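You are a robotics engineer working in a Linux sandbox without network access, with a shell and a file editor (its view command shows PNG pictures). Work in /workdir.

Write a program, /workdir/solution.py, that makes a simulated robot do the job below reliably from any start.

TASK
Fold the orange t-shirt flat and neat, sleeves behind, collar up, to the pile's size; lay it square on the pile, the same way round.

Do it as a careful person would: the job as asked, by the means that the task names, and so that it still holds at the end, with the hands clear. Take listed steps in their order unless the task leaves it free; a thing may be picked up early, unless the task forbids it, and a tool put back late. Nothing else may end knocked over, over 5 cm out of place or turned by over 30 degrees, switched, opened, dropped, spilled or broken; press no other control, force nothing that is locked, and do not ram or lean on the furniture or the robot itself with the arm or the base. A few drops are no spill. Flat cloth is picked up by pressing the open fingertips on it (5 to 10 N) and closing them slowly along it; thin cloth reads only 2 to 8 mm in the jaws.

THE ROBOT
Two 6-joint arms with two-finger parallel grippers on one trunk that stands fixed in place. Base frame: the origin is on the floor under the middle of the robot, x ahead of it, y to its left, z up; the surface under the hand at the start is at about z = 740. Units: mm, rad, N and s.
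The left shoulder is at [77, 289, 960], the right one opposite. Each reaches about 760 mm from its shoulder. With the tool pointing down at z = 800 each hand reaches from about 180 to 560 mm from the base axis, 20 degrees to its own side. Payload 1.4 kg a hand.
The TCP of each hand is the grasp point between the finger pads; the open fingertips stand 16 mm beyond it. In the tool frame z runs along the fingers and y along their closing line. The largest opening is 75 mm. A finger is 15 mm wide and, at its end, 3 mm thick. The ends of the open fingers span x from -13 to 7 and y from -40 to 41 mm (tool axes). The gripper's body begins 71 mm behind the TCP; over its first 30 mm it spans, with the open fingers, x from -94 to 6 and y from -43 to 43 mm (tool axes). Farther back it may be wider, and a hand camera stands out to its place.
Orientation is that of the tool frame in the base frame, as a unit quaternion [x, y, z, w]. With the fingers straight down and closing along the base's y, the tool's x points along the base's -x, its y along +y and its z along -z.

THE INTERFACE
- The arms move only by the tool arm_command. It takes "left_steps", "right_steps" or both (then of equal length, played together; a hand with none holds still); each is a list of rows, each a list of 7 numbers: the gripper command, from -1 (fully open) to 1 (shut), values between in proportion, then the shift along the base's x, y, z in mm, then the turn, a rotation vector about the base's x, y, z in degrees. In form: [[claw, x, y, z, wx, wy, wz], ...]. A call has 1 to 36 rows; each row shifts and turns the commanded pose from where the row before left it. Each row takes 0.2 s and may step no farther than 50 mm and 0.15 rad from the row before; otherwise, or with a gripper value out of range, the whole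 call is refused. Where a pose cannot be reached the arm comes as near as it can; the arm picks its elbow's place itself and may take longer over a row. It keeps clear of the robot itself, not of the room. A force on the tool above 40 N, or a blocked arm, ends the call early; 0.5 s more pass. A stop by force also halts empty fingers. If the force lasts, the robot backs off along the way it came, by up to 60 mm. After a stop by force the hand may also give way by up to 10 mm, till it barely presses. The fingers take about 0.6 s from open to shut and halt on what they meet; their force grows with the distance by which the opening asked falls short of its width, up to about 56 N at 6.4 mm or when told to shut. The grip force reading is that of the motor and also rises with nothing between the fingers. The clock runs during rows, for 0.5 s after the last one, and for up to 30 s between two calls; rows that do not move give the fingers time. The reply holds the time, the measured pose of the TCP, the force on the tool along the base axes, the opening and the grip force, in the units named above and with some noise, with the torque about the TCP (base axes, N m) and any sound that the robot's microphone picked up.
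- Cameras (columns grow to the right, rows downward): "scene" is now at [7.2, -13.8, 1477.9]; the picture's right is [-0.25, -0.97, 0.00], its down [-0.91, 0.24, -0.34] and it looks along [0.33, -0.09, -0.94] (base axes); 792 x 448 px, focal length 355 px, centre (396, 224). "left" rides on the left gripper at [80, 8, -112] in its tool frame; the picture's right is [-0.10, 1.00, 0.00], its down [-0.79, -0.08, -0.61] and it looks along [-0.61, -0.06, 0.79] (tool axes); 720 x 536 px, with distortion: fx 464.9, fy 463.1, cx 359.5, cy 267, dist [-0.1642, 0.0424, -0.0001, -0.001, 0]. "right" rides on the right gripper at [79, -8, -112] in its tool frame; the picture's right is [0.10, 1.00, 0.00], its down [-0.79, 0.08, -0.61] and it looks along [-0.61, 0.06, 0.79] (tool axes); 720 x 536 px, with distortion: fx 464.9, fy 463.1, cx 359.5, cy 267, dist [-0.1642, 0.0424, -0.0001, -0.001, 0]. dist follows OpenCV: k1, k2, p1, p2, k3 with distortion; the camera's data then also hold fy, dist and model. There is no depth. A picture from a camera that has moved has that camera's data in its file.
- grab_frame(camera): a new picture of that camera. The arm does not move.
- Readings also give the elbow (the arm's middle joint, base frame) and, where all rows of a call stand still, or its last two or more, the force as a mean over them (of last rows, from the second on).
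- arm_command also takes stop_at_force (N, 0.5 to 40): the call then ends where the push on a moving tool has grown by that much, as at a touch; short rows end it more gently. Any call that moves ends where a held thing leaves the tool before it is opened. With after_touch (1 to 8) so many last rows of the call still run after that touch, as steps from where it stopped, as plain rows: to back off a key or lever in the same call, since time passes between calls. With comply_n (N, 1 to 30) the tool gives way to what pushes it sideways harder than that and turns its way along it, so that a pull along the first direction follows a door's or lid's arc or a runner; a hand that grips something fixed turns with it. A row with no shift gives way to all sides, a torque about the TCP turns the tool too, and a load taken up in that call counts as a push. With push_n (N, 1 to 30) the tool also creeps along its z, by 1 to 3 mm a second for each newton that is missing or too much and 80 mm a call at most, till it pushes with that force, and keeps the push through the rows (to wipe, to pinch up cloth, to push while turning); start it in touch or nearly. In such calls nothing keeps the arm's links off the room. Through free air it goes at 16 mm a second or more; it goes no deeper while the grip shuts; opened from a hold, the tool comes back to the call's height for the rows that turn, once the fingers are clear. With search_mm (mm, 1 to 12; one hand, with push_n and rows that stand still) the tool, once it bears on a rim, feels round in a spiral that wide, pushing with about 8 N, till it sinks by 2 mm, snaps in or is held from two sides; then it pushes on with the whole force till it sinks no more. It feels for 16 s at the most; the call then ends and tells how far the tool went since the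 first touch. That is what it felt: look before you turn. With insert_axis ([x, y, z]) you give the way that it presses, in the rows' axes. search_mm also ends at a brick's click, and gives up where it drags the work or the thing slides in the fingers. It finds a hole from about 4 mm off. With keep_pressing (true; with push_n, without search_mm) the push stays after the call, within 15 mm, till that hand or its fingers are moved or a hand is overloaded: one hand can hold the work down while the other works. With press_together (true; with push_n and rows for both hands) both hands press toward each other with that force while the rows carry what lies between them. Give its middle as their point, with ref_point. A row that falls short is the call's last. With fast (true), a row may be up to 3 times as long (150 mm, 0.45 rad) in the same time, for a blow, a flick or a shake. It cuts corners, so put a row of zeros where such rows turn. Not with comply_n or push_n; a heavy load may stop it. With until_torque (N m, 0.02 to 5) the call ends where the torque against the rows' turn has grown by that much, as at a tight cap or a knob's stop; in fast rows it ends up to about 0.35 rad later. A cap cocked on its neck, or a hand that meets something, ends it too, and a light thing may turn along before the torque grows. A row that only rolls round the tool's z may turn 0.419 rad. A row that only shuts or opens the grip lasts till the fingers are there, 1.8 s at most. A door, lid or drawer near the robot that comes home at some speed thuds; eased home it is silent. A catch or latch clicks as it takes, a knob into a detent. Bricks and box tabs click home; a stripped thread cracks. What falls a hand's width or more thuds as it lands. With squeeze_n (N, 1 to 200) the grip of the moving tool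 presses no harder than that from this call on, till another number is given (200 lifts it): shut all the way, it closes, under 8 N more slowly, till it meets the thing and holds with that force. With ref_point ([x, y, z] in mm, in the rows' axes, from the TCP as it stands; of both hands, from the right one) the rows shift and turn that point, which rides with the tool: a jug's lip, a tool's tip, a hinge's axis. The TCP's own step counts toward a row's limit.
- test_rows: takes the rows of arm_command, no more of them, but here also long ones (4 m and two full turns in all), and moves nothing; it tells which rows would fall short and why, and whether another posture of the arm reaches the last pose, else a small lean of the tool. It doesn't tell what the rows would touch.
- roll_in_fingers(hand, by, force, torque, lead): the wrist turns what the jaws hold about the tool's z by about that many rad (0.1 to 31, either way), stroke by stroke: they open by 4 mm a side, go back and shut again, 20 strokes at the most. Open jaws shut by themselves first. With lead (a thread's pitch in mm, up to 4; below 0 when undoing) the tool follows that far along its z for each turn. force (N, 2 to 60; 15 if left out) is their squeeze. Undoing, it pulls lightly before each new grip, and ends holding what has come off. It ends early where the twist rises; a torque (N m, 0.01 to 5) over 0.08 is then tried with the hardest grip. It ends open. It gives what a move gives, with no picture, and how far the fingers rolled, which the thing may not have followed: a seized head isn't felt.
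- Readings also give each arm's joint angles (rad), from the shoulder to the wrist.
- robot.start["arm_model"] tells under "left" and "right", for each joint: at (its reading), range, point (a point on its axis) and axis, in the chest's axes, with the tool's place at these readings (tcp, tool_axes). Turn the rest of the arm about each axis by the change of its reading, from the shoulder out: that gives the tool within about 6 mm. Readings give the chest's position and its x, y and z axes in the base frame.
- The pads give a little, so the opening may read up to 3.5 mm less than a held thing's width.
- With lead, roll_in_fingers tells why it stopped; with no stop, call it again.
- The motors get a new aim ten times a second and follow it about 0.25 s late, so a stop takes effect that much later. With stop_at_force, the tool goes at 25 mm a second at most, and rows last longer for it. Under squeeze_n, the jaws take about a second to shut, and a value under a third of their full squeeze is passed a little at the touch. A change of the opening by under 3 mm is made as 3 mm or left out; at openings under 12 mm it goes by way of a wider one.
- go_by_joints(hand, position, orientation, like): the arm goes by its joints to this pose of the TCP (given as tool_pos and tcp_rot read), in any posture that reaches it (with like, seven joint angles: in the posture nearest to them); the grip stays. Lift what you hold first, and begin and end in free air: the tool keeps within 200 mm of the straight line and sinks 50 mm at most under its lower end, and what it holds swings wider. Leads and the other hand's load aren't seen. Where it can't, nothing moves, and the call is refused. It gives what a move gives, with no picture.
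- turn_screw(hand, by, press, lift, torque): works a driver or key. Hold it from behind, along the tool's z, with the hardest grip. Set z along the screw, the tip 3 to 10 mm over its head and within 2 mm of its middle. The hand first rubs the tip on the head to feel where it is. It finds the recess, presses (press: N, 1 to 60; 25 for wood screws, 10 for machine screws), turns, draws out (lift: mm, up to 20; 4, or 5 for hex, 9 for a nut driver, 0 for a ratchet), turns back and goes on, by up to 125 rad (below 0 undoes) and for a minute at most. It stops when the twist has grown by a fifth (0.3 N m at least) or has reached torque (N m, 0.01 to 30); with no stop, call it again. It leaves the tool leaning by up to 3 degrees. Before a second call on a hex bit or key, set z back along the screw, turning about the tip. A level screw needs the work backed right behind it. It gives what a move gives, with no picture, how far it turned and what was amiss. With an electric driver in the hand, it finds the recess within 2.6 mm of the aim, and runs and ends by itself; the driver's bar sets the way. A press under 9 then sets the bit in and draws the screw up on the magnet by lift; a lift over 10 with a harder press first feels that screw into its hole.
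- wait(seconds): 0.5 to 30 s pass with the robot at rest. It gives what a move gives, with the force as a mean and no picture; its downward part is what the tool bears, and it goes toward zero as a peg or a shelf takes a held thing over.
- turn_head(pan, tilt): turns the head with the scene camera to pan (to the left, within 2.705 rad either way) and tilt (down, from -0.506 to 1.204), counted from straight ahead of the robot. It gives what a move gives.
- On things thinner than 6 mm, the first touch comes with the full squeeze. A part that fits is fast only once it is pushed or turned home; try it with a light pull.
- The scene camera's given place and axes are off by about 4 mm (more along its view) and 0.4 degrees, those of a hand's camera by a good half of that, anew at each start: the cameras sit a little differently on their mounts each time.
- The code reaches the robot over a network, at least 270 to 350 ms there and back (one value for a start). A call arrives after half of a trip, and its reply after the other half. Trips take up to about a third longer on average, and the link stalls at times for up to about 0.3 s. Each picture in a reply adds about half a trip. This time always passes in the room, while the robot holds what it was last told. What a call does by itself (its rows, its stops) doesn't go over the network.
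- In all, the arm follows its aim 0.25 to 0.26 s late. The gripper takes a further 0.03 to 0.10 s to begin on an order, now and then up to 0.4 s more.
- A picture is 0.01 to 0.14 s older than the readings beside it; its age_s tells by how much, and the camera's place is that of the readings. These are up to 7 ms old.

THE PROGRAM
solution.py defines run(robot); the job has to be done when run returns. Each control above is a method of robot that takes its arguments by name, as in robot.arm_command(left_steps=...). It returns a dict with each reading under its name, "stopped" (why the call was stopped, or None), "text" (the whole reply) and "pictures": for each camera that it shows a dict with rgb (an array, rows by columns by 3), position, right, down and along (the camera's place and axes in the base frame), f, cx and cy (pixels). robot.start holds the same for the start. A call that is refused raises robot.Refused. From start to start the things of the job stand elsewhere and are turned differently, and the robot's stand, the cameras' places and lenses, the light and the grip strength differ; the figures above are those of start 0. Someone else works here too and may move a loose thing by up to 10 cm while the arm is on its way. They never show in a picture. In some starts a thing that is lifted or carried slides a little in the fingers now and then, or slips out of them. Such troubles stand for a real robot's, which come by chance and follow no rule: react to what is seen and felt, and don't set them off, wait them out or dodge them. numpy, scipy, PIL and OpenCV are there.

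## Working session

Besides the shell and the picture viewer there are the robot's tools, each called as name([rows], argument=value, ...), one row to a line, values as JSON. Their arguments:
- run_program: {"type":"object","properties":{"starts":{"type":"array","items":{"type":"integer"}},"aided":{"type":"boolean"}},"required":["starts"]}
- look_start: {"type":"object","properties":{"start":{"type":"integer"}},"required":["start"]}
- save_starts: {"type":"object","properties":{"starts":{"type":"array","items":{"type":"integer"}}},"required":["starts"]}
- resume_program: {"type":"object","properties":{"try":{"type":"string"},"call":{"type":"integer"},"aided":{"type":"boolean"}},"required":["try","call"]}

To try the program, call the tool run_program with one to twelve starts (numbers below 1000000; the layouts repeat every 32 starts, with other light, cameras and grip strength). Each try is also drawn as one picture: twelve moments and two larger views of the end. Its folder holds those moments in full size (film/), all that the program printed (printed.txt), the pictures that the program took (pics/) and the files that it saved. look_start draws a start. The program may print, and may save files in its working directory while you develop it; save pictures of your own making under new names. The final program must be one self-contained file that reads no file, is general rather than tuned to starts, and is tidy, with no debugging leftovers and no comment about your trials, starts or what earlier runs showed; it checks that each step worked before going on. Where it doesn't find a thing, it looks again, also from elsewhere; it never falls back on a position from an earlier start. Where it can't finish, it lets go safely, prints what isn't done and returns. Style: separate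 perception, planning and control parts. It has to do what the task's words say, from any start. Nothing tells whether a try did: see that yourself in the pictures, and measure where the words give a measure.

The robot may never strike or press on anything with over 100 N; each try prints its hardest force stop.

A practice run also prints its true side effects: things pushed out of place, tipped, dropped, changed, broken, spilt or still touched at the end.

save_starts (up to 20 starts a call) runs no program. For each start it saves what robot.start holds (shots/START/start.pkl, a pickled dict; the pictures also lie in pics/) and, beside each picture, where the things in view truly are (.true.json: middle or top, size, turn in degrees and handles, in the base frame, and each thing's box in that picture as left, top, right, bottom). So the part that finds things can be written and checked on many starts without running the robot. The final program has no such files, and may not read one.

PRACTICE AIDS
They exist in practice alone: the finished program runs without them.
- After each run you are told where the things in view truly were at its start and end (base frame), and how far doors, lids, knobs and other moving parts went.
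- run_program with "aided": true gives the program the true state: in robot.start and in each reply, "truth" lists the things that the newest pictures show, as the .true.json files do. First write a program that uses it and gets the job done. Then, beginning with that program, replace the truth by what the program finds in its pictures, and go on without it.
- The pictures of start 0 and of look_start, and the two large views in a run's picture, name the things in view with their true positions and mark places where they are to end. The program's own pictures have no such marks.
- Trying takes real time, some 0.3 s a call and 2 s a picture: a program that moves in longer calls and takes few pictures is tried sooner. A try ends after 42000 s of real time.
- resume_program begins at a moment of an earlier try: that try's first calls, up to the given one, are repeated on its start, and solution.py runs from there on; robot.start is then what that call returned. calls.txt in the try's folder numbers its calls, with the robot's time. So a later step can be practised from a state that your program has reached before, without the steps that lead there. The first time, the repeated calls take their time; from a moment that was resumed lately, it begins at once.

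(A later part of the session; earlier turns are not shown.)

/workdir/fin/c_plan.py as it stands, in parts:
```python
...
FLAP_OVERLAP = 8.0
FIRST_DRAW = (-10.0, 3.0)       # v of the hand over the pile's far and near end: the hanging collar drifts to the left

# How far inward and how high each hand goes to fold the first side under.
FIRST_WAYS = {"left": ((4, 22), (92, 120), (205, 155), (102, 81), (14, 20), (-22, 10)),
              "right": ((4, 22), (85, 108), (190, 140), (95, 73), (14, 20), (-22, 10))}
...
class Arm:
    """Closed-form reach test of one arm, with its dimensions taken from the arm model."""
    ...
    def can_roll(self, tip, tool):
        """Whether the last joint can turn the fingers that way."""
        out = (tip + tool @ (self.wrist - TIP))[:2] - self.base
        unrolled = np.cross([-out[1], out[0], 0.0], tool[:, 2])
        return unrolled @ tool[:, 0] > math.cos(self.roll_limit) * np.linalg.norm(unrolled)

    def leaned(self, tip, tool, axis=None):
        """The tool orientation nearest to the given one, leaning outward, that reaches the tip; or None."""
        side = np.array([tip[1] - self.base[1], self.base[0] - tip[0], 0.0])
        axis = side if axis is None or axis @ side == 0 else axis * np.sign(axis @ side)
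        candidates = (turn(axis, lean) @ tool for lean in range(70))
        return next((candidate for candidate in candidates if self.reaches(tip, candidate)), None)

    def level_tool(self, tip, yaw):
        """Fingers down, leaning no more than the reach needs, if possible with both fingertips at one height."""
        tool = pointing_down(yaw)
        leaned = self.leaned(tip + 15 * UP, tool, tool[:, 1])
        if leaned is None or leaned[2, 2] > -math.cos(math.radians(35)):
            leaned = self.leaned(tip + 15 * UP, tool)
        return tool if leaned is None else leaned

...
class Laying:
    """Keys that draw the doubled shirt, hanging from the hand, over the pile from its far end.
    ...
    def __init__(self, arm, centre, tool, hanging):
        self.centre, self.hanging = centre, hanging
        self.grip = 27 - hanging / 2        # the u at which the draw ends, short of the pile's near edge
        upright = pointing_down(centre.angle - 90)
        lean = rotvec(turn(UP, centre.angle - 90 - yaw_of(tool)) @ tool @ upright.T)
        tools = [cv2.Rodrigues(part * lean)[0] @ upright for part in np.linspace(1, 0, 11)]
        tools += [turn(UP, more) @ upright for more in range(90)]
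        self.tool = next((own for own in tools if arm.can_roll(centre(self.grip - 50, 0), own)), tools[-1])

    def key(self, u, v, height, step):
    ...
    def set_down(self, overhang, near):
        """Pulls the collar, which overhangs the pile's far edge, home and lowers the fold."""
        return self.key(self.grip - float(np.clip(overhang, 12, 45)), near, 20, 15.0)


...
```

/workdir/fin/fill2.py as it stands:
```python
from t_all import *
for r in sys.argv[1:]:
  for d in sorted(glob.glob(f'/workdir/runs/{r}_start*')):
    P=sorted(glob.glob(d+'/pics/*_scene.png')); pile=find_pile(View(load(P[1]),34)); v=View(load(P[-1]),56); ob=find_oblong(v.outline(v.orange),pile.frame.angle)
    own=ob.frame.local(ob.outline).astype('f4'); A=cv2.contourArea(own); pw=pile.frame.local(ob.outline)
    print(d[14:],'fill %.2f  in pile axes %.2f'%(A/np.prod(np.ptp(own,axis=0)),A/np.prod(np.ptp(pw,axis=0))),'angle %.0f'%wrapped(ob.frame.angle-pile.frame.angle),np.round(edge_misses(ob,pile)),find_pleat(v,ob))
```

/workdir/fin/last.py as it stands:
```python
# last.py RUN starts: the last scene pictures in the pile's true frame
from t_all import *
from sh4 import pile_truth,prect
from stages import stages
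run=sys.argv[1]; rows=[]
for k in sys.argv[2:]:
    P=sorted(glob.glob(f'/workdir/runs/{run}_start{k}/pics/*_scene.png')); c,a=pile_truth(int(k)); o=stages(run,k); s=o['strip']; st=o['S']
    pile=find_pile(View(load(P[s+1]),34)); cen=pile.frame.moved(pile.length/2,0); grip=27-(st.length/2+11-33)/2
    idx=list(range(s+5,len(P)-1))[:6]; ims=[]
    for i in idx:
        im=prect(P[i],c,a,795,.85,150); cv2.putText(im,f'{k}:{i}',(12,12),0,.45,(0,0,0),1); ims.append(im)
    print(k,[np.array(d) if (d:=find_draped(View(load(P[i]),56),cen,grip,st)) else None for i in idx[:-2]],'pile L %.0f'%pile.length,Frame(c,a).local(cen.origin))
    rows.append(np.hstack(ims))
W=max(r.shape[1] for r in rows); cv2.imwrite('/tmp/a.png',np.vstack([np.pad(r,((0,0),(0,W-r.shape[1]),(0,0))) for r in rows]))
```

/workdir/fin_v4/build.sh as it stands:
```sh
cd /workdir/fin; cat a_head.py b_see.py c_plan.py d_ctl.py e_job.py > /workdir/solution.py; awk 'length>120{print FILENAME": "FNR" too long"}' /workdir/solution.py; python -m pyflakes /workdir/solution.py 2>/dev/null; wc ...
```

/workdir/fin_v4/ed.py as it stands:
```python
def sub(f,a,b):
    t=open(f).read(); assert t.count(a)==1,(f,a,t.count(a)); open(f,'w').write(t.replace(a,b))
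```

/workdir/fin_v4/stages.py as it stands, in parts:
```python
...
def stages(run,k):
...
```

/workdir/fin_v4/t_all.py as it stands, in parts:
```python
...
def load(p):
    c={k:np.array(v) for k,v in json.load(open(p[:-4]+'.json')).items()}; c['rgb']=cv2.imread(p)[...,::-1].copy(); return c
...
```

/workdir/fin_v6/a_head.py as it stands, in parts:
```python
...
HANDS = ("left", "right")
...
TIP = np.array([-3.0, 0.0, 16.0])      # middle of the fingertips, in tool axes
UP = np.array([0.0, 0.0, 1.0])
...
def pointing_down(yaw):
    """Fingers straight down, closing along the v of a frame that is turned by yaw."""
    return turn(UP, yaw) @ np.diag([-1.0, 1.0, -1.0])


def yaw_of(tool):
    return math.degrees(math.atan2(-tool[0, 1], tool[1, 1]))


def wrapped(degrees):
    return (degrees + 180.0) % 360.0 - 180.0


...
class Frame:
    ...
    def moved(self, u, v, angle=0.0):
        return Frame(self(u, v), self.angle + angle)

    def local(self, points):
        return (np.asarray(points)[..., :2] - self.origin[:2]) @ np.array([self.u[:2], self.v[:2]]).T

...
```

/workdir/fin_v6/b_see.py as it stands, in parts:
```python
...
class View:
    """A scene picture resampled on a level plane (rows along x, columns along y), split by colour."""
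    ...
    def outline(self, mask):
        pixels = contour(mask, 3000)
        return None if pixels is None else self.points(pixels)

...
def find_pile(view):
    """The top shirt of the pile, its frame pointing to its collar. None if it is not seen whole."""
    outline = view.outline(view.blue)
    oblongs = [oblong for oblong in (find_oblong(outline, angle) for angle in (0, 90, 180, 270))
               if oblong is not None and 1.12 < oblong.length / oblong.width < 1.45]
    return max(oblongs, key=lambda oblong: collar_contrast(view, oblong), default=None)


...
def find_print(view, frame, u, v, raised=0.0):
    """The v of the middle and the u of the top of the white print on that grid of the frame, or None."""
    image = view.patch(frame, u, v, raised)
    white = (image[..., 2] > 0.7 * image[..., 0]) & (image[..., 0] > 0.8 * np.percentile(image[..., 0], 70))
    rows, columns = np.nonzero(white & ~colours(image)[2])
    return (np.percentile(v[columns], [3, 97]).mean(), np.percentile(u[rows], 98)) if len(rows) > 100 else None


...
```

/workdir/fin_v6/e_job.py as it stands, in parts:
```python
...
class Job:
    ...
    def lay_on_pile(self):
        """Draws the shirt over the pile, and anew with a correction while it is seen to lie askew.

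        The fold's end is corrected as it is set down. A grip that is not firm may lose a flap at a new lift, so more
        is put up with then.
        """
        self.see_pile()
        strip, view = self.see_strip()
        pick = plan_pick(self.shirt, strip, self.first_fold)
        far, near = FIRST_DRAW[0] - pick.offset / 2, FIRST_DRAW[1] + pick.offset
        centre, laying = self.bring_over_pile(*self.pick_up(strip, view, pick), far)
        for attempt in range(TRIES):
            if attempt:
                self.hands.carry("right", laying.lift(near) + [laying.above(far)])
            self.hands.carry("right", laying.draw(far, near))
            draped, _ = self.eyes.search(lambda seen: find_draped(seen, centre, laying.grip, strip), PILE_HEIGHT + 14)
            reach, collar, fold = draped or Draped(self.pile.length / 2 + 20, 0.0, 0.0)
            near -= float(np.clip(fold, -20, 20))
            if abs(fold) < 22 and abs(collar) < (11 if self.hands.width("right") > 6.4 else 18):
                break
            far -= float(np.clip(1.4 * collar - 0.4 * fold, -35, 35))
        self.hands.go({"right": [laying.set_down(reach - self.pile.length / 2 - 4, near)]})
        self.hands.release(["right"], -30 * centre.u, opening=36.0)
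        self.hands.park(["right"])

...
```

```bash
cd /workdir/dev; python sh4.py "[('034',k,-1,795) for k in [123,124,125,126,127,128,129,130,132,133,134,163]]" /tmp/s2.png; cd ../fin; python fill2.py 034 | cut -c1-110; python cal3.py 034 2>&1 | grep -v Warn
```

```text
034_start123 fill 0.86  in pile axes 0.85 angle -2 [-3. -5.  1. -1.] None
034_start124 fill 0.84  in pile axes 0.84 angle 3 [ 7. -6. -3. 17.] None
034_start125 fill 0.87  in pile axes 0.87 angle -3 [ -1.   6.   3. -14.] None
034_start126 fill 0.84  in pile axes 0.83 angle -3 [ 16.   2. -12.  -0.] None
034_start127 fill 0.83  in pile axes 0.84 angle 4 [16.  0. -1. 10.] None
034_start128 fill 0.82  in pile axes 0.81 angle -3 [-4. 14. 13.  1.] None
034_start129 fill 0.83  in pile axes 0.82 angle 1 [  3. -12.   2.   9.] None
034_start130 fill 0.84  in pile axes 0.83 angle -2 [  9.  12.  -1. -15.] None
034_start132 fill 0.86  in pile axes 0.86 angle -3 [  5.   2.   2. -10.] None
034_start133 fill 0.90  in pile axes 0.87 angle -3 [ 4. -6. -6.  0.] None
034_start134 fill 0.84  in pile axes 0.83 angle -5 [-9. 14.  3. -9.] None
034_start163 fill 0.78  in pile axes 0.79 angle -2 [ 11. -24.   4.  26.] None
run k n | first reach collar fold | last reach collar fold | fu fm cnt pileL | near_u top nv nw fv fw | W chest L
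  34  123    1  120    5   -2  120    5   -2  nan  nan    2  216 -109  114   12  161    3  182  164  173  442
  34  124    1  120    3   -3  120    3   -3  nan  nan    5  215 -119  109    6  165   13  197  159  173  444
  34  125    1  118   -4  -10  118   -4  -10  nan  nan    3  214 -111  115   -1  164   -9  179  157  175  434
  34  126    1  109  -12   -7  109  -12   -7  nan  nan    3  218 -128  102    9  171    0  189  165  179  438
  34  127    1  143    1   -1  143    1   -1  -82  -80    7  219 -130  113   -1  174    6  201  162  183  446
  34  128    2  128   17   15  132   -7   -4  nan  nan    1  217 -105  126    6  170   -6  202  168  183  443
  34  129    1  120    6   10  120    6   10  nan  nan    2  217 -117  115    7  152   12  186  147  165  436
  34  130    1  114   -3   -9  114   -3   -9  nan  nan    0  217 -120  111   -4  158  -12  185  158  172  439
  34  132    2  116   20   17  118   -3   -7  nan  nan    4  211 -113  114    1  157   -5  178  155  166  438
  34  133    1  114   -7    1  114   -7    1  nan  nan    3  214 -115  106   10  168    1  174  158  174  439
  34  134    2  132    9   23  130   -7    3  -68  -67   12  214 -103  116    1  165  -11  190  157  167  434
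  34  163    2  172   20  -14  168   14   -0  nan  nan    5  217  -97  118   31  154   25  190  157  168  441
```

View /tmp/s2.png

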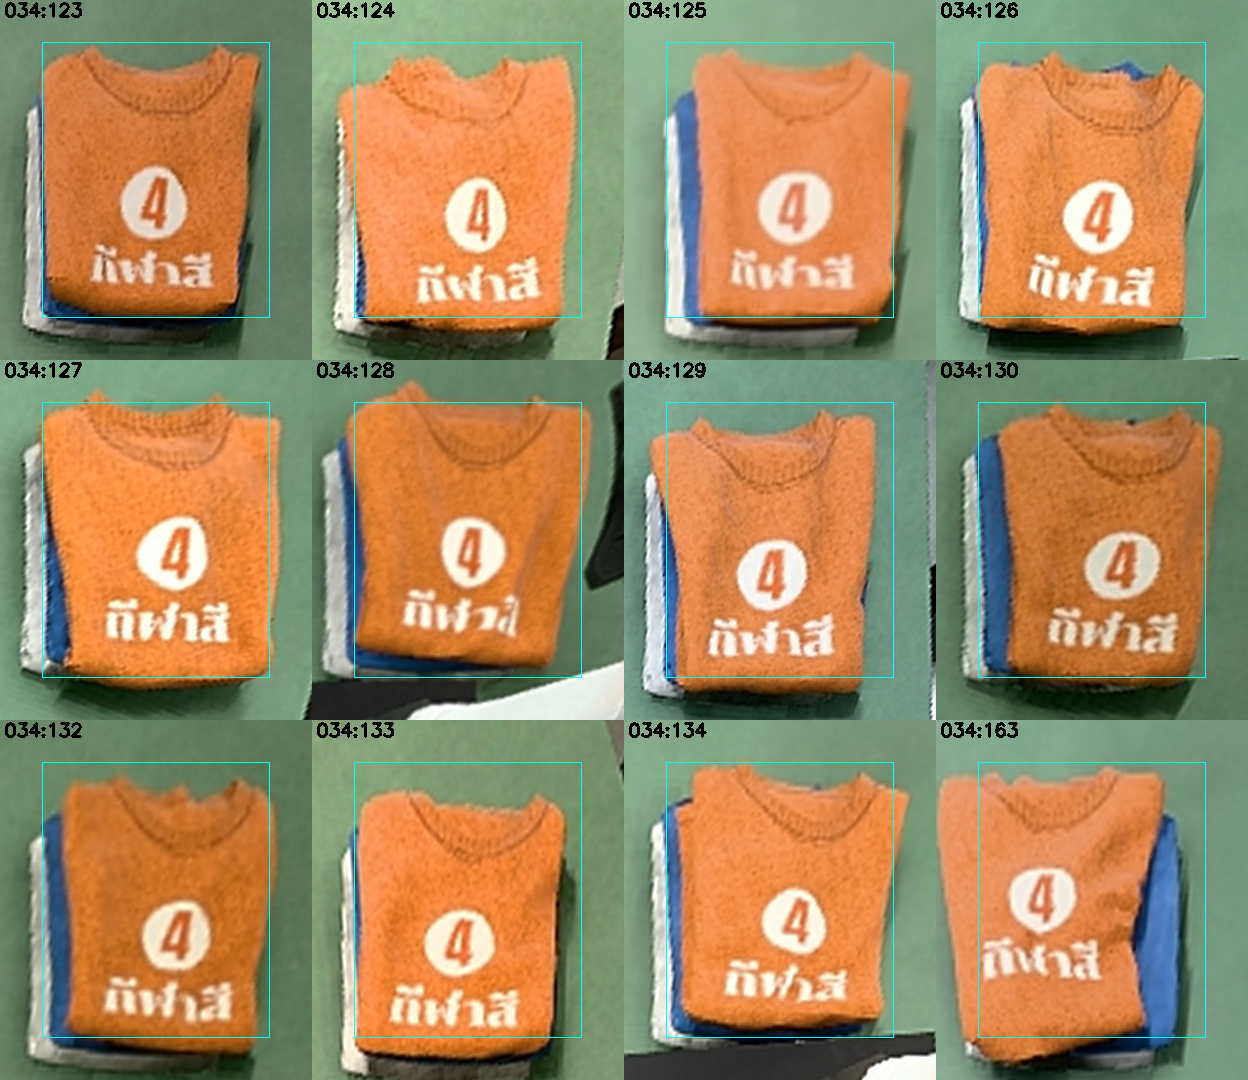

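```bash
cd /workdir/fin; python last.py 034 163 2>&1 | grep -v Warn; cp /tmp/a.png /tmp/b.png; python - <<'EOF'
import glob,cv2,numpy as np
P=sorted(glob.glob('/workdir/runs/034_start163/pics/*_scene.png'))
ims=[cv2.resize(cv2.imread(p)[60:400,300:640],None,fx=.9,fy=.9) for p in P[-9:-1]]
for im,p in zip(ims,P[-9:-1]): cv2.putText(im,p[-13:-10],(4,16),0,.6,(0,0,255),2)
g=np.vstack([np.hstack(ims[:4]),np.hstack(ims[4:])]); b=cv2.imread('/tmp/b.png'); W=max(g.shape[1],b.shape[1])
cv2.imwrite('/tmp/a.png',np.vstack([np.pad(x,((0,0),(0,W-x.shape[1]),(0,0))) for x in (b,g)]))
EOF
sed -n '/pick_up<lay/,/smooth/p' ../runs/027_start131/log.txt | grep -v "^snap\|^hand" | cut -c1-170; awk 'NR>44' ../runs/034_start163/calls.txt | cut -c1-60 | tr '\n' ';' | cut -c1-1500
```

```text
163 [array([172.,  20., -14.]), array([168.,  14.,  -0.]), array([134.,  20.,  19.])] pile L 217 [-9.  7.]
t=88.7 hover<pinch(3)  | r [434. 151. 770.] F[ 1.  2. -0.] w71.9
t=90.6 pinch<pick_up(5)  | r [444. 161. 755.] F[2. 4. 8.] w72.0
t=93.8 pinch<pick_up(12)  | r [450. 165. 755.] F[-5. -8.  7.] w8.9
t=97.0 pick_up<lay_on_pile(11)  | r [ 456.  174. 1014.] F[6. 8. 0.] w8.6
t=100.7 bring_over_pile<lay_on_pile(14)  | r [ 615. -285. 1036.] F[2. 0. 1.] w8.4
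t=105.4 lay_on_pile<do(16)  | r [ 347. -235.  818.] F[ 6.  0. -2.] w8.4
t=109.2 lay_on_pile<do(12)  | r [ 606. -316. 1032.] F[-11.   1.  -6.] w8.2
t=113.2 lay_on_pile<do(16)  | r [ 342. -254.  821.] F[ 6. -0. -0.] w8.2
t=115.0 lay_on_pile<do(2)  | r [ 331. -247.  807.] F[ 3. -0.  1.] w8.4
t=117.5 release<lay_on_pile(8)  | r [ 288. -241.  899.] F[-1. -1. -2.] w36.4
t=121.5 park<lay_on_pile(16)  | r [ 220. -494.  949.] F[ 4. -3.  2.] w36.4
45 86.4 s grab_frame;46 88.1 s arm_command;47 89.9 s arm_command;48 93.1 s arm_command;49 97.1 s arm_command;50 98.3 s arm_command;51 100.2 s arm_command;52 103.9 s arm_command;53 107.9 s arm_command;54 109.1 s arm_command;55 111.0 s arm_command;56 114.2 s arm_command;57 118.2 s arm_command;58 119.5 s arm_command;59 121.2 s arm_command;60 124.5 s arm_command;61 127.5 s arm_command;62 131.2 s arm_command;63 131.5 s grab_frame;64 135.7 s arm_command;65 136.0 s grab_frame;66 139.4 s arm_command;67 143.4 s arm_command;68 143.7 s grab_frame;69 145.5 s arm_command;70 147.1 s arm_command;71 148.1 s arm_command;72 149.1 s arm_command;73 150.1 s arm_command;74 151.1 s arm_command;75 152.3 s arm_command;76 156.3 s arm_command;77 156.6 s grab_frame;78 159.5 s arm_command;79 161.3 s arm_command;80 163.5 s arm_command;81 165.1 s arm_command;82 166.5 s arm_command;83 168.1 s arm_command;84 170.3 s arm_command;85 171.9 s arm_command;86 173.3 s arm_command;87 174.9 s arm_command;88 177.1 s arm_command;89 178.7 s arm_command;90 180.9 s arm_command;91 181.2 s grab_frame;92 183.8 s arm_command;93 185.4 s arm_command;94 187.8 s arm_command;95 189.4 s arm_command;96 190.6 s arm_command;97 192.7 s arm_command;98 195.1 s arm_command;99 196.7 s arm_command;100 198.9 s arm_command;101 199.2 s grab_frame;102 201.8 s arm_command;103 203.4 s arm_command;104 205.8 s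 arm_command;105 207.4 s arm_command;106 208.6 s arm_command;107 210.2 s arm_command;108 212.6 s arm_command;109 214.2 s arm_command;110 216.
```

View /tmp/a.png

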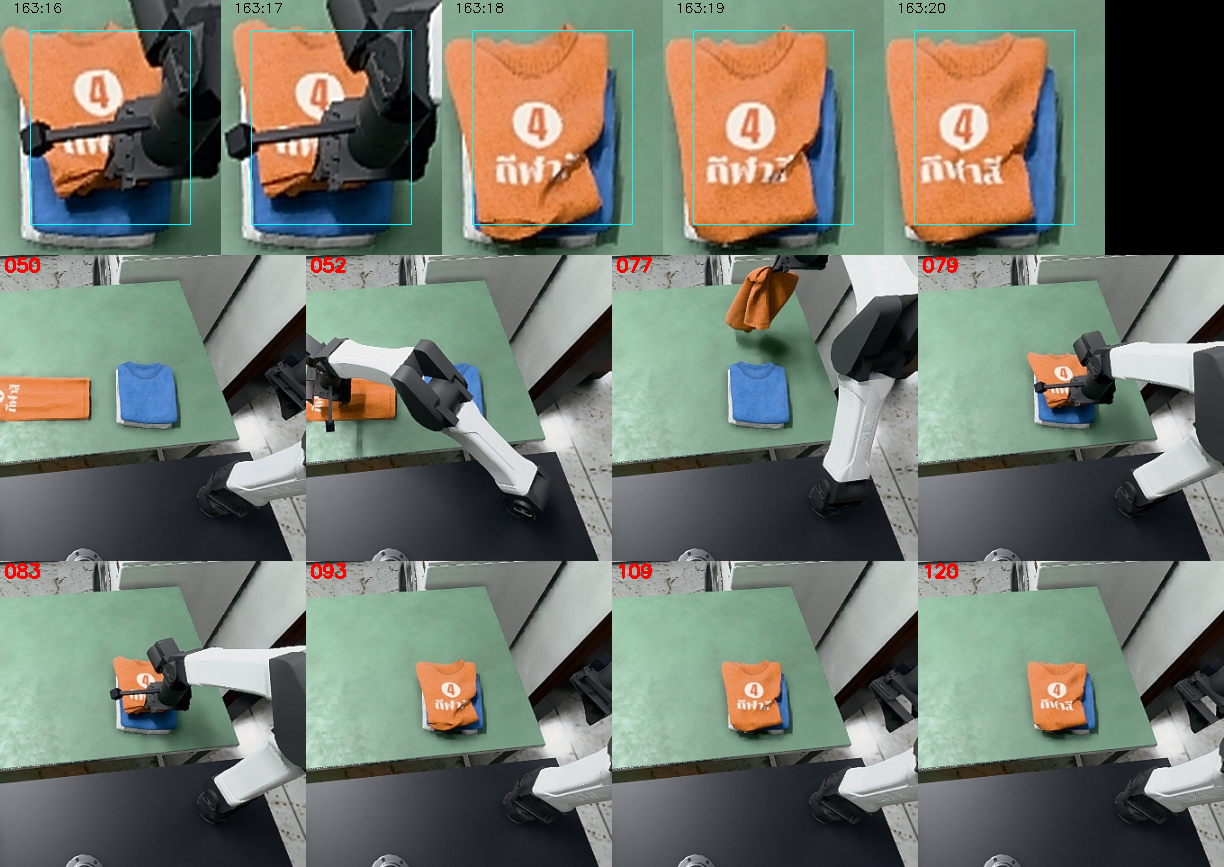

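```bash
cd /workdir/fin; ls ../runs/034_start163; cat > ln.py <<'EOF'
from t_all import *
from stages import stages
import pickle
s=pickle.load(open('/workdir/shots/0/start.pkl','rb')); A=Arm(s['arm_model']['right'],np.array(s['chest position']))
rows=[]
for r in sys.argv[1:]:
  for d in sorted(glob.glob(f'/workdir/runs/{r}_start*')):
    k=d.split('start')[1]; o=stages(r,k); C=o['C']; st=o['S']; F=st.frame; u=st.length/2-11; tip=F(u,0,2)
    tool=A.level_tool(tip,F.angle-90); pile=find_pile(View(C[o['strip']+1],34)); cen=pile.frame.moved(pile.length/2,0); h=st.length-u-33
    L=Laying(A,cen,tool,h); v=View(C[-1],56); own=cen.local(v.outline(v.orange)); n0=np.median(own[(np.abs(own[:,1])<50)&(own[:,0]<0),0])
    p=find_print(v,cen,np.arange(-60,75,2.),np.arange(-50,51,2.))
    rows.append((np.linalg.norm(tip[:2]-A.base),r,k,tip[:2],np.degrees(np.arcsin([tool[:,2]@F.u,-tool[:,2]@F.v])),np.degrees(np.arcsin([L.tool[:,2]@cen.u,-L.tool[:,2]@cen.v])),wrapped(yaw_of(L.tool)-cen.angle+90),p[1]+st.lead-n0))
for x in sorted(rows,key=lambda x:x[0])[::-1][:34]: print('r %.0f'%x[0],*x[1:4],'lean u,-v',x[4],'laid',x[5],'yaw %.0f'%x[6],'top half %.0f'%x[7])
print(np.median([x[7] for x in rows]))
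EOF
python ln.py 026 027 032 033 034 2>&1 | grep -v Warn
```

```text
calls.txt
film
film.png
pics
printed.txt
solution.py
r 583 034 163 [427. 152.] lean u,-v [17. 11.] laid [7. 4.] yaw -0 top half 251
r 574 027 131 [414. 151.] lean u,-v [ 0. 32.] laid [-0.  6.] yaw 0 top half 240
r 552 026 67 [408. 129.] lean u,-v [ 0. 23.] laid [-0.  9.] yaw 0 top half 237
r 545 026 99 [403. 123.] lean u,-v [ 0. 21.] laid [ 0. 11.] yaw 0 top half 236
r 531 026 98 [406. 103.] lean u,-v [-0. 15.] laid [ 0. 15.] yaw 0 top half 234
r 524 034 130 [397. 101.] lean u,-v [-0. 12.] laid [-0. 12.] yaw 0 top half 240
r 518 027 107 [440.  52.] lean u,-v [ 0. 10.] laid [-0. 10.] yaw 0 top half 244
r 517 032 80 [392.  95.] lean u,-v [-0.  9.] laid [0. 9.] yaw 0 top half 239
r 511 033 122 [415.  68.] lean u,-v [-0.  7.] laid [-0.  7.] yaw 0 top half 235
r 505 033 112 [401.  73.] lean u,-v [-0.  5.] laid [-0.  5.] yaw 0 top half 236
r 503 032 90 [398.  72.] lean u,-v [-0.  4.] laid [0. 4.] yaw 0 top half 242
r 501 032 86 [404.  64.] lean u,-v [-0.  4.] laid [-0.  4.] yaw 0 top half 235
r 500 033 120 [424.  42.] lean u,-v [0. 4.] laid [0. 4.] yaw 0 top half 250
r 497 033 113 [413.  50.] lean u,-v [0. 3.] laid [0. 3.] yaw 0 top half 250
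r 494 032 88 [412.  47.] lean u,-v [0. 2.] laid [-0.  2.] yaw 0 top half 229
r 494 033 118 [398.  60.] lean u,-v [0. 2.] laid [0. 2.] yaw 0 top half 236
r 492 032 84 [415.  41.] lean u,-v [-0.  1.] laid [0. 1.] yaw 0 top half 238
r 492 027 108 [389.  66.] lean u,-v [0. 1.] laid [0. 1.] yaw 0 top half 242
r 489 026 86 [401.  51.] lean u,-v [-0.  1.] laid [-0.  1.] yaw 0 top half 231
r 486 033 114 [420.  27.] lean u,-v [0. 0.] laid [0. 0.] yaw 0 top half 252
r 486 033 119 [414.  33.] lean u,-v [0. 0.] laid [0. 0.] yaw 0 top half 243
r 485 034 124 [400.  46.] lean u,-v [0. 0.] laid [0. 0.] yaw 0 top half 244
r 483 026 72 [416.  27.] lean u,-v [0. 0.] laid [0. 0.] yaw 0 top half 240
r 483 032 87 [403.  40.] lean u,-v [0. 0.] laid [0. 0.] yaw 0 top half 241
r 482 034 127 [426.  13.] lean u,-v [0. 0.] laid [0. 0.] yaw 0 top half 263
r 480 034 123 [402.  37.] lean u,-v [0. 0.] laid [0. 0.] yaw 0 top half 243
r 478 026 87 [398.  38.] lean u,-v [0. 0.] laid [0. 0.] yaw 0 top half 240
r 478 033 116 [395.  40.] lean u,-v [0. 0.] laid [0. 0.] yaw 0 top half 238
r 478 034 133 [409.  26.] lean u,-v [0. 0.] laid [0. 0.] yaw 0 top half 237
r 477 027 101 [408.  27.] lean u,-v [0. 0.] laid [0. 0.] yaw 0 top half 249
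r 476 032 82 [416.  16.] lean u,-v [0. 0.] laid [0. 0.] yaw 0 top half 252
r 474 027 103 [403.  28.] lean u,-v [0. 0.] laid [0. 0.] yaw 0 top half 246
r 474 034 128 [414.  16.] lean u,-v [0. 0.] laid [0. 0.] yaw 0 top half 237
r 474 026 77 [409.  21.] lean u,-v [0. 0.] laid [0. 0.] yaw 0 top half 233
238.9762893732217
```

```bash
cd /workdir/fin; cat > ln2.py <<'EOF'
from t_all import *
from stages import stages
import pickle
s=pickle.load(open('/workdir/shots/3/start.pkl','rb')); A=Arm(s['arm_model']['right'],np.array(s['chest position']))
print('roll range',np.degrees(s['arm_model']['right']['range'][6]),'limit',np.degrees(A.roll_limit))
def roll(tip,tool):
    out=(tip+tool@(A.wrist-TIP))[:2]-A.base; un=np.cross([-out[1],out[0],0.],tool[:,2]); return np.degrees(np.arccos(un@tool[:,0]/np.linalg.norm(un)))
for r,k in (('034','163'),('027','131'),('034','130'),('033','113'),('034','134')):
    o=stages(r,k); C=o['C']; st=o['S']; F=st.frame; u=st.length/2-11; tip=F(u,0,2)
    tool=A.level_tool(tip,F.angle-90); pile=find_pile(View(C[o['strip']+1],34)); cen=pile.frame.moved(pile.length/2,0); h=st.length-u-33
    L=Laying(A,cen,tool,h)
    print(k,'angle %.0f'%cen.angle,'strip %.0f'%F.angle,[(du,v,round(roll(cen(L.grip-du,v,60),L.tool))) for du in(0,45,75) for v in (0,25)])
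    t=pointing_down(F.angle-90); l=A.leaned(tip+15*UP,t,t[:,1]); print('   level lean',None if l is None else np.degrees(np.arccos(-l[2,2])))
EOF
python ln2.py; grep -c . ../runs/034_start163/calls.txt; sed -n 66,77p ../runs/034_start163/calls.txt
```

```text
roll range [-118.  118.] limit 114.56233817861296
163 angle -7 strip 84 [(0, 0, 110), (0, 25, 115), (45, 0, 114), (45, 25, 120), (75, 0, 118), (75, 25, 124)]
   level lean 39.0
131 angle -8 strip 88 [(0, 0, 108), (0, 25, 113), (45, 0, 112), (45, 25, 117), (75, 0, 115), (75, 25, 121)]
   level lean 32.0
130 angle 16 strip 86 [(0, 0, 74), (0, 25, 79), (45, 0, 71), (45, 25, 77), (75, 0, 68), (75, 25, 75)]
   level lean 12.000000000000018
113 angle -26 strip 85 [(0, 0, 103), (0, 25, 110), (45, 0, 107), (45, 25, 116), (75, 0, 111), (75, 25, 121)]
   level lean 3.0000000000000444
134 angle -2 strip 82 [(0, 0, 63), (0, 25, 71), (45, 0, 56), (45, 25, 64), (75, 0, 48), (75, 25, 57)]
   level lean 0.0
111
66 139.4 s arm_command
67 143.4 s arm_command
68 143.7 s grab_frame
69 145.5 s arm_command
70 147.1 s arm_command
71 148.1 s arm_command
72 149.1 s arm_command
73 150.1 s arm_command
74 151.1 s arm_command
75 152.3 s arm_command
76 156.3 s arm_command
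77 156.6 s grab_frame
```

```bash
cd /workdir/fin; cat > ln3.py <<'EOF'
from t_all import *
from stages import stages
import pickle
s=pickle.load(open('/workdir/shots/3/start.pkl','rb')); A={h:Arm(s['arm_model'][h],np.array(s['chest position'])) for h in HANDS}
def lean(h,tip,yaw):
    t=pointing_down(yaw); l=A[h].leaned(tip+15*UP,t,t[:,1]); return 99 if l is None else round(np.degrees(np.arccos(min(1,-l[2,2]))))
out=[]
for r in sys.argv[1:]:
  for d in sorted(glob.glob(f'/workdir/runs/{r}_start*')):
    k=d.split('start')[1]; o=stages(r,k); sh=o['shirt']; L=sh.length; v=[]
    for F,side in((sh.frame,1),(o['H'].frame,-1)):
        for h,pts in(('left',[(L-35,72),(.905*L,95)]),('right',[(32,141),(.06*L,64)])):
            v+=[lean(h,F(u,side*w),F.angle-(180 if h=='left' else 0)) for u,w in pts]
    p=o['pile'].frame; v+=[lean('right',p(f*229,0,58),p.angle) for f in(.72,.16)]
    out.append(v)
    if max(v)>25: print(r,k,v)
print(np.max(out,0))
EOF
python ln3.py 027 033 034 2>&1 | grep -v Warn
cat > /tmp/e.py <<'EOF'
from ed import sub
sub('c_plan.py','-math.cos(math.radians(35))','-math.cos(math.radians(42))')
sub('c_plan.py','''        self.tool = next((own for own in tools if arm.can_roll(centre(self.grip - 50, 0), own)), tools[-1])
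''','''        last = centre(self.grip - LONGEST_PULL - LAST_SWEEP, 12)
        self.tool = next((own for own in tools if arm.can_roll(last, own)), tools[-1])
''')
sub('c_plan.py','np.clip(overhang, 12, 45)','np.clip(overhang, 12, LONGEST_PULL)')
sub('c_plan.py','''the hanging collar drifts to the left
''','''the hanging collar drifts to the left
LONGEST_PULL = 45.0             # by which the collar is pulled home on the pile
LAST_SWEEP = 30.0               # by which the opening fingers smooth out their tuck there
''')
sub('e_job.py','-30 * centre.u','-LAST_SWEEP * centre.u')
EOF
PYTHONPATH=. python /tmp/e.py && bash build.sh && python fake3.py 021 18; python ln2.py | grep angle
```

```text
[ 0  0  0  0  0  0 21  0 12  0]
1172 /workdir/solution.py
The shirt is folded and lies on the pile: against the pile its length differs by -5 mm, its width by 3 mm, its edges by up to 5 mm and its direction by -2 degrees; it fills 83% of its rectangle
18 time 157 calls 55
163 angle -7 strip 84 [(0, 0, 105), (0, 25, 110), (45, 0, 108), (45, 25, 114), (75, 0, 110), (75, 25, 117)]
131 angle -8 strip 88 [(0, 0, 104), (0, 25, 109), (45, 0, 107), (45, 25, 113), (75, 0, 109), (75, 25, 116)]
130 angle 16 strip 86 [(0, 0, 74), (0, 25, 79), (45, 0, 71), (45, 25, 77), (75, 0, 68), (75, 25, 75)]
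113 angle -26 strip 85 [(0, 0, 102), (0, 25, 109), (45, 0, 105), (45, 25, 114), (75, 0, 109), (75, 25, 119)]
134 angle -2 strip 82 [(0, 0, 63), (0, 25, 71), (45, 0, 56), (45, 25, 64), (75, 0, 48), (75, 25, 57)]
```

```bash
cd /workdir; wc -l solution.py; ls runs | tail -5; diff <(cat runs/034_start123/solution.py) solution.py
```

```text
1172 solution.py
034_start130
034_start132
034_start133
034_start134
034_start163
491a492,493
> LONGEST_PULL = 45.0             # by which the collar is pulled home on the pile
> LAST_SWEEP = 30.0               # by which the opening fingers smooth out their tuck there
557c559
<         if leaned is None or leaned[2, 2] > -math.cos(math.radians(35)):
---
>         if leaned is None or leaned[2, 2] > -math.cos(math.radians(42)):
695c697,698
<         self.tool = next((own for own in tools if arm.can_roll(centre(self.grip - 50, 0), own)), tools[-1])
---
>         last = centre(self.grip - LONGEST_PULL - LAST_SWEEP, 12)
>         self.tool = next((own for own in tools if arm.can_roll(last, own)), tools[-1])
720c723
<         return self.key(self.grip - float(np.clip(overhang, 12, 45)), near, 20, 15.0)
---
>         return self.key(self.grip - float(np.clip(overhang, 12, LONGEST_PULL)), near, 20, 15.0)
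1130c1133
<         self.hands.release(["right"], -30 * centre.u, opening=36.0)
---
>         self.hands.release(["right"], -LAST_SWEEP * centre.u, opening=36.0)
```

run_program(starts=[195,135,136,137,138,139,140,141,142,145,152,227])

```text
start 195: the program ran to its end; ended at 164 s after 82 calls; force stops 0; side effects: none; picture: runs/035_start195/film.png
truly, at the start (base frame, mm): orange t-shirt middle [537.0, 82.0, 742.0], its own corners (two of the hem, then the upper outer ends) [[313.0, 257.0, 742.0], [299.0, -75.0, 742.0], [642.0, -175.0, 743.0], [662.0, 329.0, 743.0]], the middle of its top edge [740.0, 73.0, 742.0], 100% lying open; folded blue t-shirt middle [407.0, -243.0, 771.0], turned -99.0 degrees; folded white t-shirt middle [405.0, -245.0, 750.0], turned -101.0 degrees
truly, at the end (base frame, mm): orange t-shirt middle [408.0, -226.0, 795.0], its own corners (two of the hem, then the upper outer ends) [[476.0, -214.0, 786.0], [482.0, -245.0, 786.0], [494.0, -217.0, 790.0], [466.0, -287.0, 791.0]], the middle of its top edge [524.0, -259.0, 778.0], 26% lying open; folded blue t-shirt middle [407.0, -238.0, 771.0], turned -99.0 degrees; folded white t-shirt middle [405.0, -240.0, 750.0], turned -102.0 degrees
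The shirt is folded and lies on the pile: against the pile its length differs by 4 mm, its width by -6 mm, its edges by up to 18 mm and its direction by -2 degrees; it fills 81% of its rectangle

start 135: the program ran to its end; ended at 141 s after 74 calls; force stops 0; side effects: none; picture: runs/035_start135/film.png
truly, at the start (base frame, mm): orange t-shirt middle [489.0, 106.0, 742.0], its own corners (two of the hem, then the upper outer ends) [[250.0, 262.0, 742.0], [265.0, -71.0, 742.0], [615.0, -141.0, 743.0], [593.0, 363.0, 743.0]], the middle of its top edge [692.0, 115.0, 742.0], 100% lying open; folded blue t-shirt middle [515.0, -362.0, 771.0], turned -98.0 degrees; folded white t-shirt middle [513.0, -364.0, 750.0], turned -101.0 degrees
truly, at the end (base frame, mm): orange t-shirt middle [505.0, -357.0, 797.0], its own corners (two of the hem, then the upper outer ends) [[591.0, -357.0, 790.0], [603.0, -359.0, 793.0], [563.0, -330.0, 798.0], [515.0, -422.0, 795.0]], the middle of its top edge [615.0, -385.0, 789.0], 25% lying open; folded blue t-shirt middle [515.0, -362.0, 771.0], turned -98.0 degrees; folded white t-shirt middle [513.0, -364.0, 750.0], turned -101.0 degrees
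The shirt is folded and lies on the pile: against the pile its length differs by -7 mm, its width by -17 mm, its edges by up to 10 mm and its direction by 0 degrees; it fills 90% of its rectangle

start 136: the program ran to its end; ended at 137 s after 72 calls; force stops 0; side effects: none; picture: runs/035_start136/film.png
truly, at the start (base frame, mm): orange t-shirt middle [496.0, -72.0, 742.0], its own corners (two of the hem, then the upper outer ends) [[284.0, 119.0, 742.0], [248.0, -212.0, 742.0], [582.0, -335.0, 743.0], [638.0, 166.0, 743.0]], the middle of its top edge [698.0, -94.0, 742.0], 100% lying open; folded blue t-shirt middle [443.0, -500.0, 771.0], turned -113.0 degrees; folded white t-shirt middle [441.0, -492.0, 750.0], turned -116.0 degrees
truly, at the end (base frame, mm): orange t-shirt middle [431.0, -496.0, 796.0], its own corners (two of the hem, then the upper outer ends) [[531.0, -530.0, 791.0], [514.0, -533.0, 790.0], [495.0, -466.0, 795.0], [464.0, -526.0, 791.0]], the middle of its top edge [519.0, -557.0, 789.0], 25% lying open; folded blue t-shirt middle [443.0, -502.0, 771.0], turned -114.0 degrees; folded white t-shirt middle [441.0, -493.0, 750.0], turned -116.0 degrees
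The shirt is folded and lies on the pile: against the pile its length differs by 6 mm, its width by -4 mm, its edges by up to 9 mm and its direction by -2 degrees; it fills 84% of its rectangle

start 137: the program ran to its end; ended at 140 s after 70 calls; force stops 0; side effects: none; picture: runs/035_start137/film.png
truly, at the start (base frame, mm): orange t-shirt middle [452.0, 33.0, 742.0], its own corners (two of the hem, then the upper outer ends) [[216.0, 192.0, 742.0], [226.0, -141.0, 742.0], [575.0, -216.0, 743.0], [559.0, 289.0, 743.0]], the middle of its top edge [655.0, 39.0, 742.0], 100% lying open; folded blue t-shirt middle [343.0, -400.0, 771.0], turned -120.0 degrees; folded white t-shirt middle [342.0, -392.0, 750.0], turned -122.0 degrees
truly, at the end (base frame, mm): orange t-shirt middle [335.0, -394.0, 795.0], its own corners (two of the hem, then the upper outer ends) [[404.0, -440.0, 794.0], [401.0, -452.0, 792.0], [411.0, -387.0, 798.0], [377.0, -462.0, 794.0]], the middle of its top edge [429.0, -455.0, 783.0], 28% lying open; folded blue t-shirt middle [343.0, -400.0, 771.0], turned -120.0 degrees; folded white t-shirt middle [342.0, -392.0, 750.0], turned -122.0 degrees
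truly, parts that move: washing machine start button slides from 0 (shut) to 2 (open) mm: -0 at the start, -0 to -0 on the way, -0 at the end
The shirt is folded and lies on the pile: against the pile its length differs by 3 mm, its width by 12 mm, its edges by up to 7 mm and its direction by -1 degrees; it fills 80% of its rectangle

start 138: the program ran to its end; ended at 150 s after 77 calls; force stops 0; side effects: none; picture: runs/035_start138/film.png
truly, at the start (base frame, mm): orange t-shirt middle [451.0, 2.0, 742.0], its own corners (two of the hem, then the upper outer ends) [[274.0, 226.0, 742.0], [182.0, -94.0, 742.0], [492.0, -272.0, 743.0], [631.0, 213.0, 743.0]], the middle of its top edge [646.0, -54.0, 742.0], 100% lying open; folded blue t-shirt middle [342.0, -426.0, 771.0], turned -82.0 degrees; folded white t-shirt middle [342.0, -418.0, 750.0], turned -85.0 degrees
truly, at the end (base frame, mm): orange t-shirt middle [333.0, -424.0, 796.0], its own corners (two of the hem, then the upper outer ends) [[432.0, -395.0, 788.0], [418.0, -415.0, 791.0], [385.0, -356.0, 797.0], [388.0, -442.0, 791.0]], the middle of its top edge [442.0, -420.0, 794.0], 25% lying open; folded blue t-shirt middle [342.0, -426.0, 771.0], turned -82.0 degrees; folded white t-shirt middle [342.0, -418.0, 750.0], turned -85.0 degrees
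The shirt is folded and lies on the pile: against the pile its length differs by -0 mm, its width by -5 mm, its edges by up to 5 mm and its direction by -2 degrees; it fills 87% of its rectangle

start 139: the program ran to its end; ended at 180 s after 88 calls; force stops 1, the hardest at 48 N; side effects: none; picture: runs/035_start139/film.png
truly, at the start (base frame, mm): orange t-shirt middle [578.0, 107.0, 742.0], its own corners (two of the hem, then the upper outer ends) [[324.0, 236.0, 742.0], [374.0, -93.0, 742.0], [730.0, -125.0, 743.0], [654.0, 373.0, 743.0]], the middle of its top edge [779.0, 137.0, 742.0], 100% lying open; folded blue t-shirt middle [503.0, -341.0, 771.0], turned -77.0 degrees; folded white t-shirt middle [502.0, -332.0, 750.0], turned -80.0 degrees
truly, at the end (base frame, mm): orange t-shirt middle [499.0, -346.0, 796.0], its own corners (two of the hem, then the upper outer ends) [[591.0, -327.0, 788.0], [566.0, -322.0, 792.0], [555.0, -298.0, 804.0], [561.0, -367.0, 791.0]], the middle of its top edge [610.0, -314.0, 791.0], 26% lying open; folded blue t-shirt middle [503.0, -341.0, 771.0], turned -77.0 degrees; folded white t-shirt middle [502.0, -332.0, 750.0], turned -80.0 degrees
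The shirt is folded and lies on the pile: against the pile its length differs by 8 mm, its width by -5 mm, its edges by up to 12 mm and its direction by -2 degrees; it fills 87% of its rectangle

start 140: the program ran to its end; ended at 173 s after 90 calls; force stops 0; side effects: none; picture: runs/035_start140/film.png
truly, at the start (base frame, mm): orange t-shirt middle [482.0, 161.0, 742.0], its own corners (two of the hem, then the upper outer ends) [[276.0, 358.0, 742.0], [230.0, 28.0, 742.0], [561.0, -105.0, 743.0], [631.0, 395.0, 743.0]], the middle of its top edge [683.0, 133.0, 742.0], 100% lying open; folded blue t-shirt middle [363.0, -308.0, 771.0], turned -102.0 degrees; folded white t-shirt middle [361.0, -308.0, 750.0], turned -105.0 degrees
truly, at the end (base frame, mm): orange t-shirt middle [354.0, -314.0, 794.0], its own corners (two of the hem, then the upper outer ends) [[471.0, -366.0, 784.0], [409.0, -381.0, 793.0], [411.0, -288.0, 795.0], [494.0, -306.0, 779.0]], the middle of its top edge [419.0, -380.0, 787.0], 29% lying open; folded blue t-shirt middle [363.0, -308.0, 771.0], turned -102.0 degrees; folded white t-shirt middle [361.0, -308.0, 750.0], turned -105.0 degrees
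Not done: the shirt does not lie neatly on the pile: against the pile its length differs by 35 mm, its width by 29 mm, its edges by up to 25 mm and its direction by 6 degrees; it fills 69% of its rectangle

start 141: the program ran to its end; ended at 140 s after 78 calls; force stops 0; side effects: none; picture: runs/035_start141/film.png
truly, at the start (base frame, mm): orange t-shirt middle [438.0, -16.0, 742.0], its own corners (two of the hem, then the upper outer ends) [[211.0, 156.0, 742.0], [203.0, -177.0, 742.0], [547.0, -271.0, 743.0], [559.0, 233.0, 743.0]], the middle of its top edge [641.0, -21.0, 742.0], 100% lying open; folded blue t-shirt middle [293.0, -383.0, 771.0], turned -85.0 degrees; folded white t-shirt middle [294.0, -377.0, 750.0], turned -88.0 degrees
truly, at the end (base frame, mm): orange t-shirt middle [281.0, -373.0, 796.0], its own corners (two of the hem, then the upper outer ends) [[370.0, -365.0, 798.0], [361.0, -364.0, 791.0], [330.0, -331.0, 796.0], [338.0, -419.0, 794.0]], the middle of its top edge [383.0, -370.0, 783.0], 25% lying open; folded blue t-shirt middle [293.0, -383.0, 771.0], turned -85.0 degrees; folded white t-shirt middle [294.0, -377.0, 750.0], turned -88.0 degrees
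The shirt is folded and lies on the pile: against the pile its length differs by 9 mm, its width by -2 mm, its edges by up to 16 mm and its direction by 3 degrees; it fills 86% of its rectangle

start 142: the program ran to its end; ended at 158 s after 78 calls; force stops 0; side effects: none; picture: runs/035_start142/film.png
truly, at the start (base frame, mm): orange t-shirt middle [473.0, 27.0, 742.0], its own corners (two of the hem, then the upper outer ends) [[267.0, 225.0, 742.0], [220.0, -105.0, 742.0], [551.0, -239.0, 743.0], [622.0, 261.0, 743.0]], the middle of its top edge [674.0, -2.0, 742.0], 100% lying open; folded blue t-shirt middle [390.0, -400.0, 771.0], turned -115.0 degrees; folded white t-shirt middle [389.0, -391.0, 750.0], turned -118.0 degrees
truly, at the end (base frame, mm): orange t-shirt middle [371.0, -392.0, 795.0], its own corners (two of the hem, then the upper outer ends) [[480.0, -392.0, 788.0], [414.0, -452.0, 789.0], [440.0, -395.0, 790.0], [420.0, -420.0, 791.0]], the middle of its top edge [471.0, -454.0, 789.0], 29% lying open; folded blue t-shirt middle [390.0, -400.0, 771.0], turned -115.0 degrees; folded white t-shirt middle [389.0, -391.0, 750.0], turned -118.0 degrees
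The shirt is folded and lies on the pile: against the pile its length differs by 20 mm, its width by -0 mm, its edges by up to 21 mm and its direction by -4 degrees; it fills 86% of its rectangle

start 145: the program ran to its end; ended at 138 s after 68 calls; force stops 0; side effects: none; picture: runs/035_start145/film.png
truly, at the start (base frame, mm): orange t-shirt middle [461.0, 68.0, 742.0], its own corners (two of the hem, then the upper outer ends) [[258.0, 268.0, 742.0], [207.0, -61.0, 742.0], [536.0, -199.0, 743.0], [613.0, 300.0, 743.0]], the middle of its top edge [662.0, 37.0, 742.0], 100% lying open; folded blue t-shirt middle [331.0, -351.0, 771.0], turned -116.0 degrees; folded white t-shirt middle [330.0, -342.0, 750.0], turned -119.0 degrees
truly, at the end (base frame, mm): orange t-shirt middle [323.0, -347.0, 796.0], its own corners (two of the hem, then the upper outer ends) [[403.0, -395.0, 792.0], [393.0, -387.0, 791.0], [405.0, -313.0, 801.0], [379.0, -375.0, 793.0]], the middle of its top edge [418.0, -406.0, 785.0], 25% lying open; folded blue t-shirt middle [331.0, -351.0, 771.0], turned -116.0 degrees; folded white t-shirt middle [330.0, -342.0, 750.0], turned -119.0 degrees
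truly, parts that move: washing machine start button slides from 0 (shut) to 2 (open) mm: -0 at the start, -0 to -0 on the way, -0 at the end
The shirt is folded and lies on the pile: against the pile its length differs by 9 mm, its width by -13 mm, its edges by up to 10 mm and its direction by -3 degrees; it fills 85% of its rectangle

start 152: the program ran to its end; ended at 194 s after 99 calls; force stops 0; side effects: none; picture: runs/035_start152/film.png
truly, at the start (base frame, mm): orange t-shirt middle [471.0, 95.0, 742.0], its own corners (two of the hem, then the upper outer ends) [[231.0, 249.0, 742.0], [249.0, -84.0, 742.0], [599.0, -151.0, 743.0], [572.0, 353.0, 743.0]], the middle of its top edge [674.0, 106.0, 742.0], 100% lying open; folded blue t-shirt middle [413.0, -346.0, 771.0], turned -94.0 degrees; folded white t-shirt middle [411.0, -346.0, 750.0], turned -97.0 degrees
truly, at the end (base frame, mm): orange t-shirt middle [411.0, -337.0, 793.0], its own corners (two of the hem, then the upper outer ends) [[525.0, -374.0, 795.0], [476.0, -379.0, 790.0], [464.0, -302.0, 798.0], [537.0, -331.0, 751.0]], the middle of its top edge [485.0, -394.0, 788.0], 26% lying open; folded blue t-shirt middle [412.0, -355.0, 771.0], turned -94.0 degrees; folded white t-shirt middle [410.0, -355.0, 750.0], turned -96.0 degrees
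Not done: the shirt does not lie neatly on the pile: against the pile its length differs by 31 mm, its width by 23 mm, its edges by up to 18 mm and its direction by -10 degrees; it fills 68% of its rectangle

start 227: the program ran to its end; ended at 152 s after 78 calls; force stops 0; side effects: none; picture: runs/035_start227/film.png
truly, at the start (base frame, mm): orange t-shirt middle [537.0, 82.0, 742.0], its own corners (two of the hem, then the upper outer ends) [[313.0, 257.0, 742.0], [299.0, -75.0, 742.0], [642.0, -175.0, 743.0], [662.0, 329.0, 743.0]], the middle of its top edge [740.0, 73.0, 742.0], 100% lying open; folded blue t-shirt middle [407.0, -243.0, 771.0], turned -99.0 degrees; folded white t-shirt middle [405.0, -245.0, 750.0], turned -101.0 degrees
truly, at the end (base frame, mm): orange t-shirt middle [400.0, -237.0, 797.0], its own corners (two of the hem, then the upper outer ends) [[500.0, -253.0, 798.0], [494.0, -244.0, 797.0], [454.0, -187.0, 786.0], [432.0, -263.0, 793.0]], the middle of its top edge [509.0, -243.0, 802.0], 23% lying open; folded blue t-shirt middle [407.0, -243.0, 771.0], turned -99.0 degrees; folded white t-shirt middle [405.0, -245.0, 750.0], turned -101.0 degrees
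The shirt is folded and lies on the pile: against the pile its length differs by -6 mm, its width by -13 mm, its edges by up to 15 mm and its direction by 5 degrees; it fills 86% of its rectangle
```

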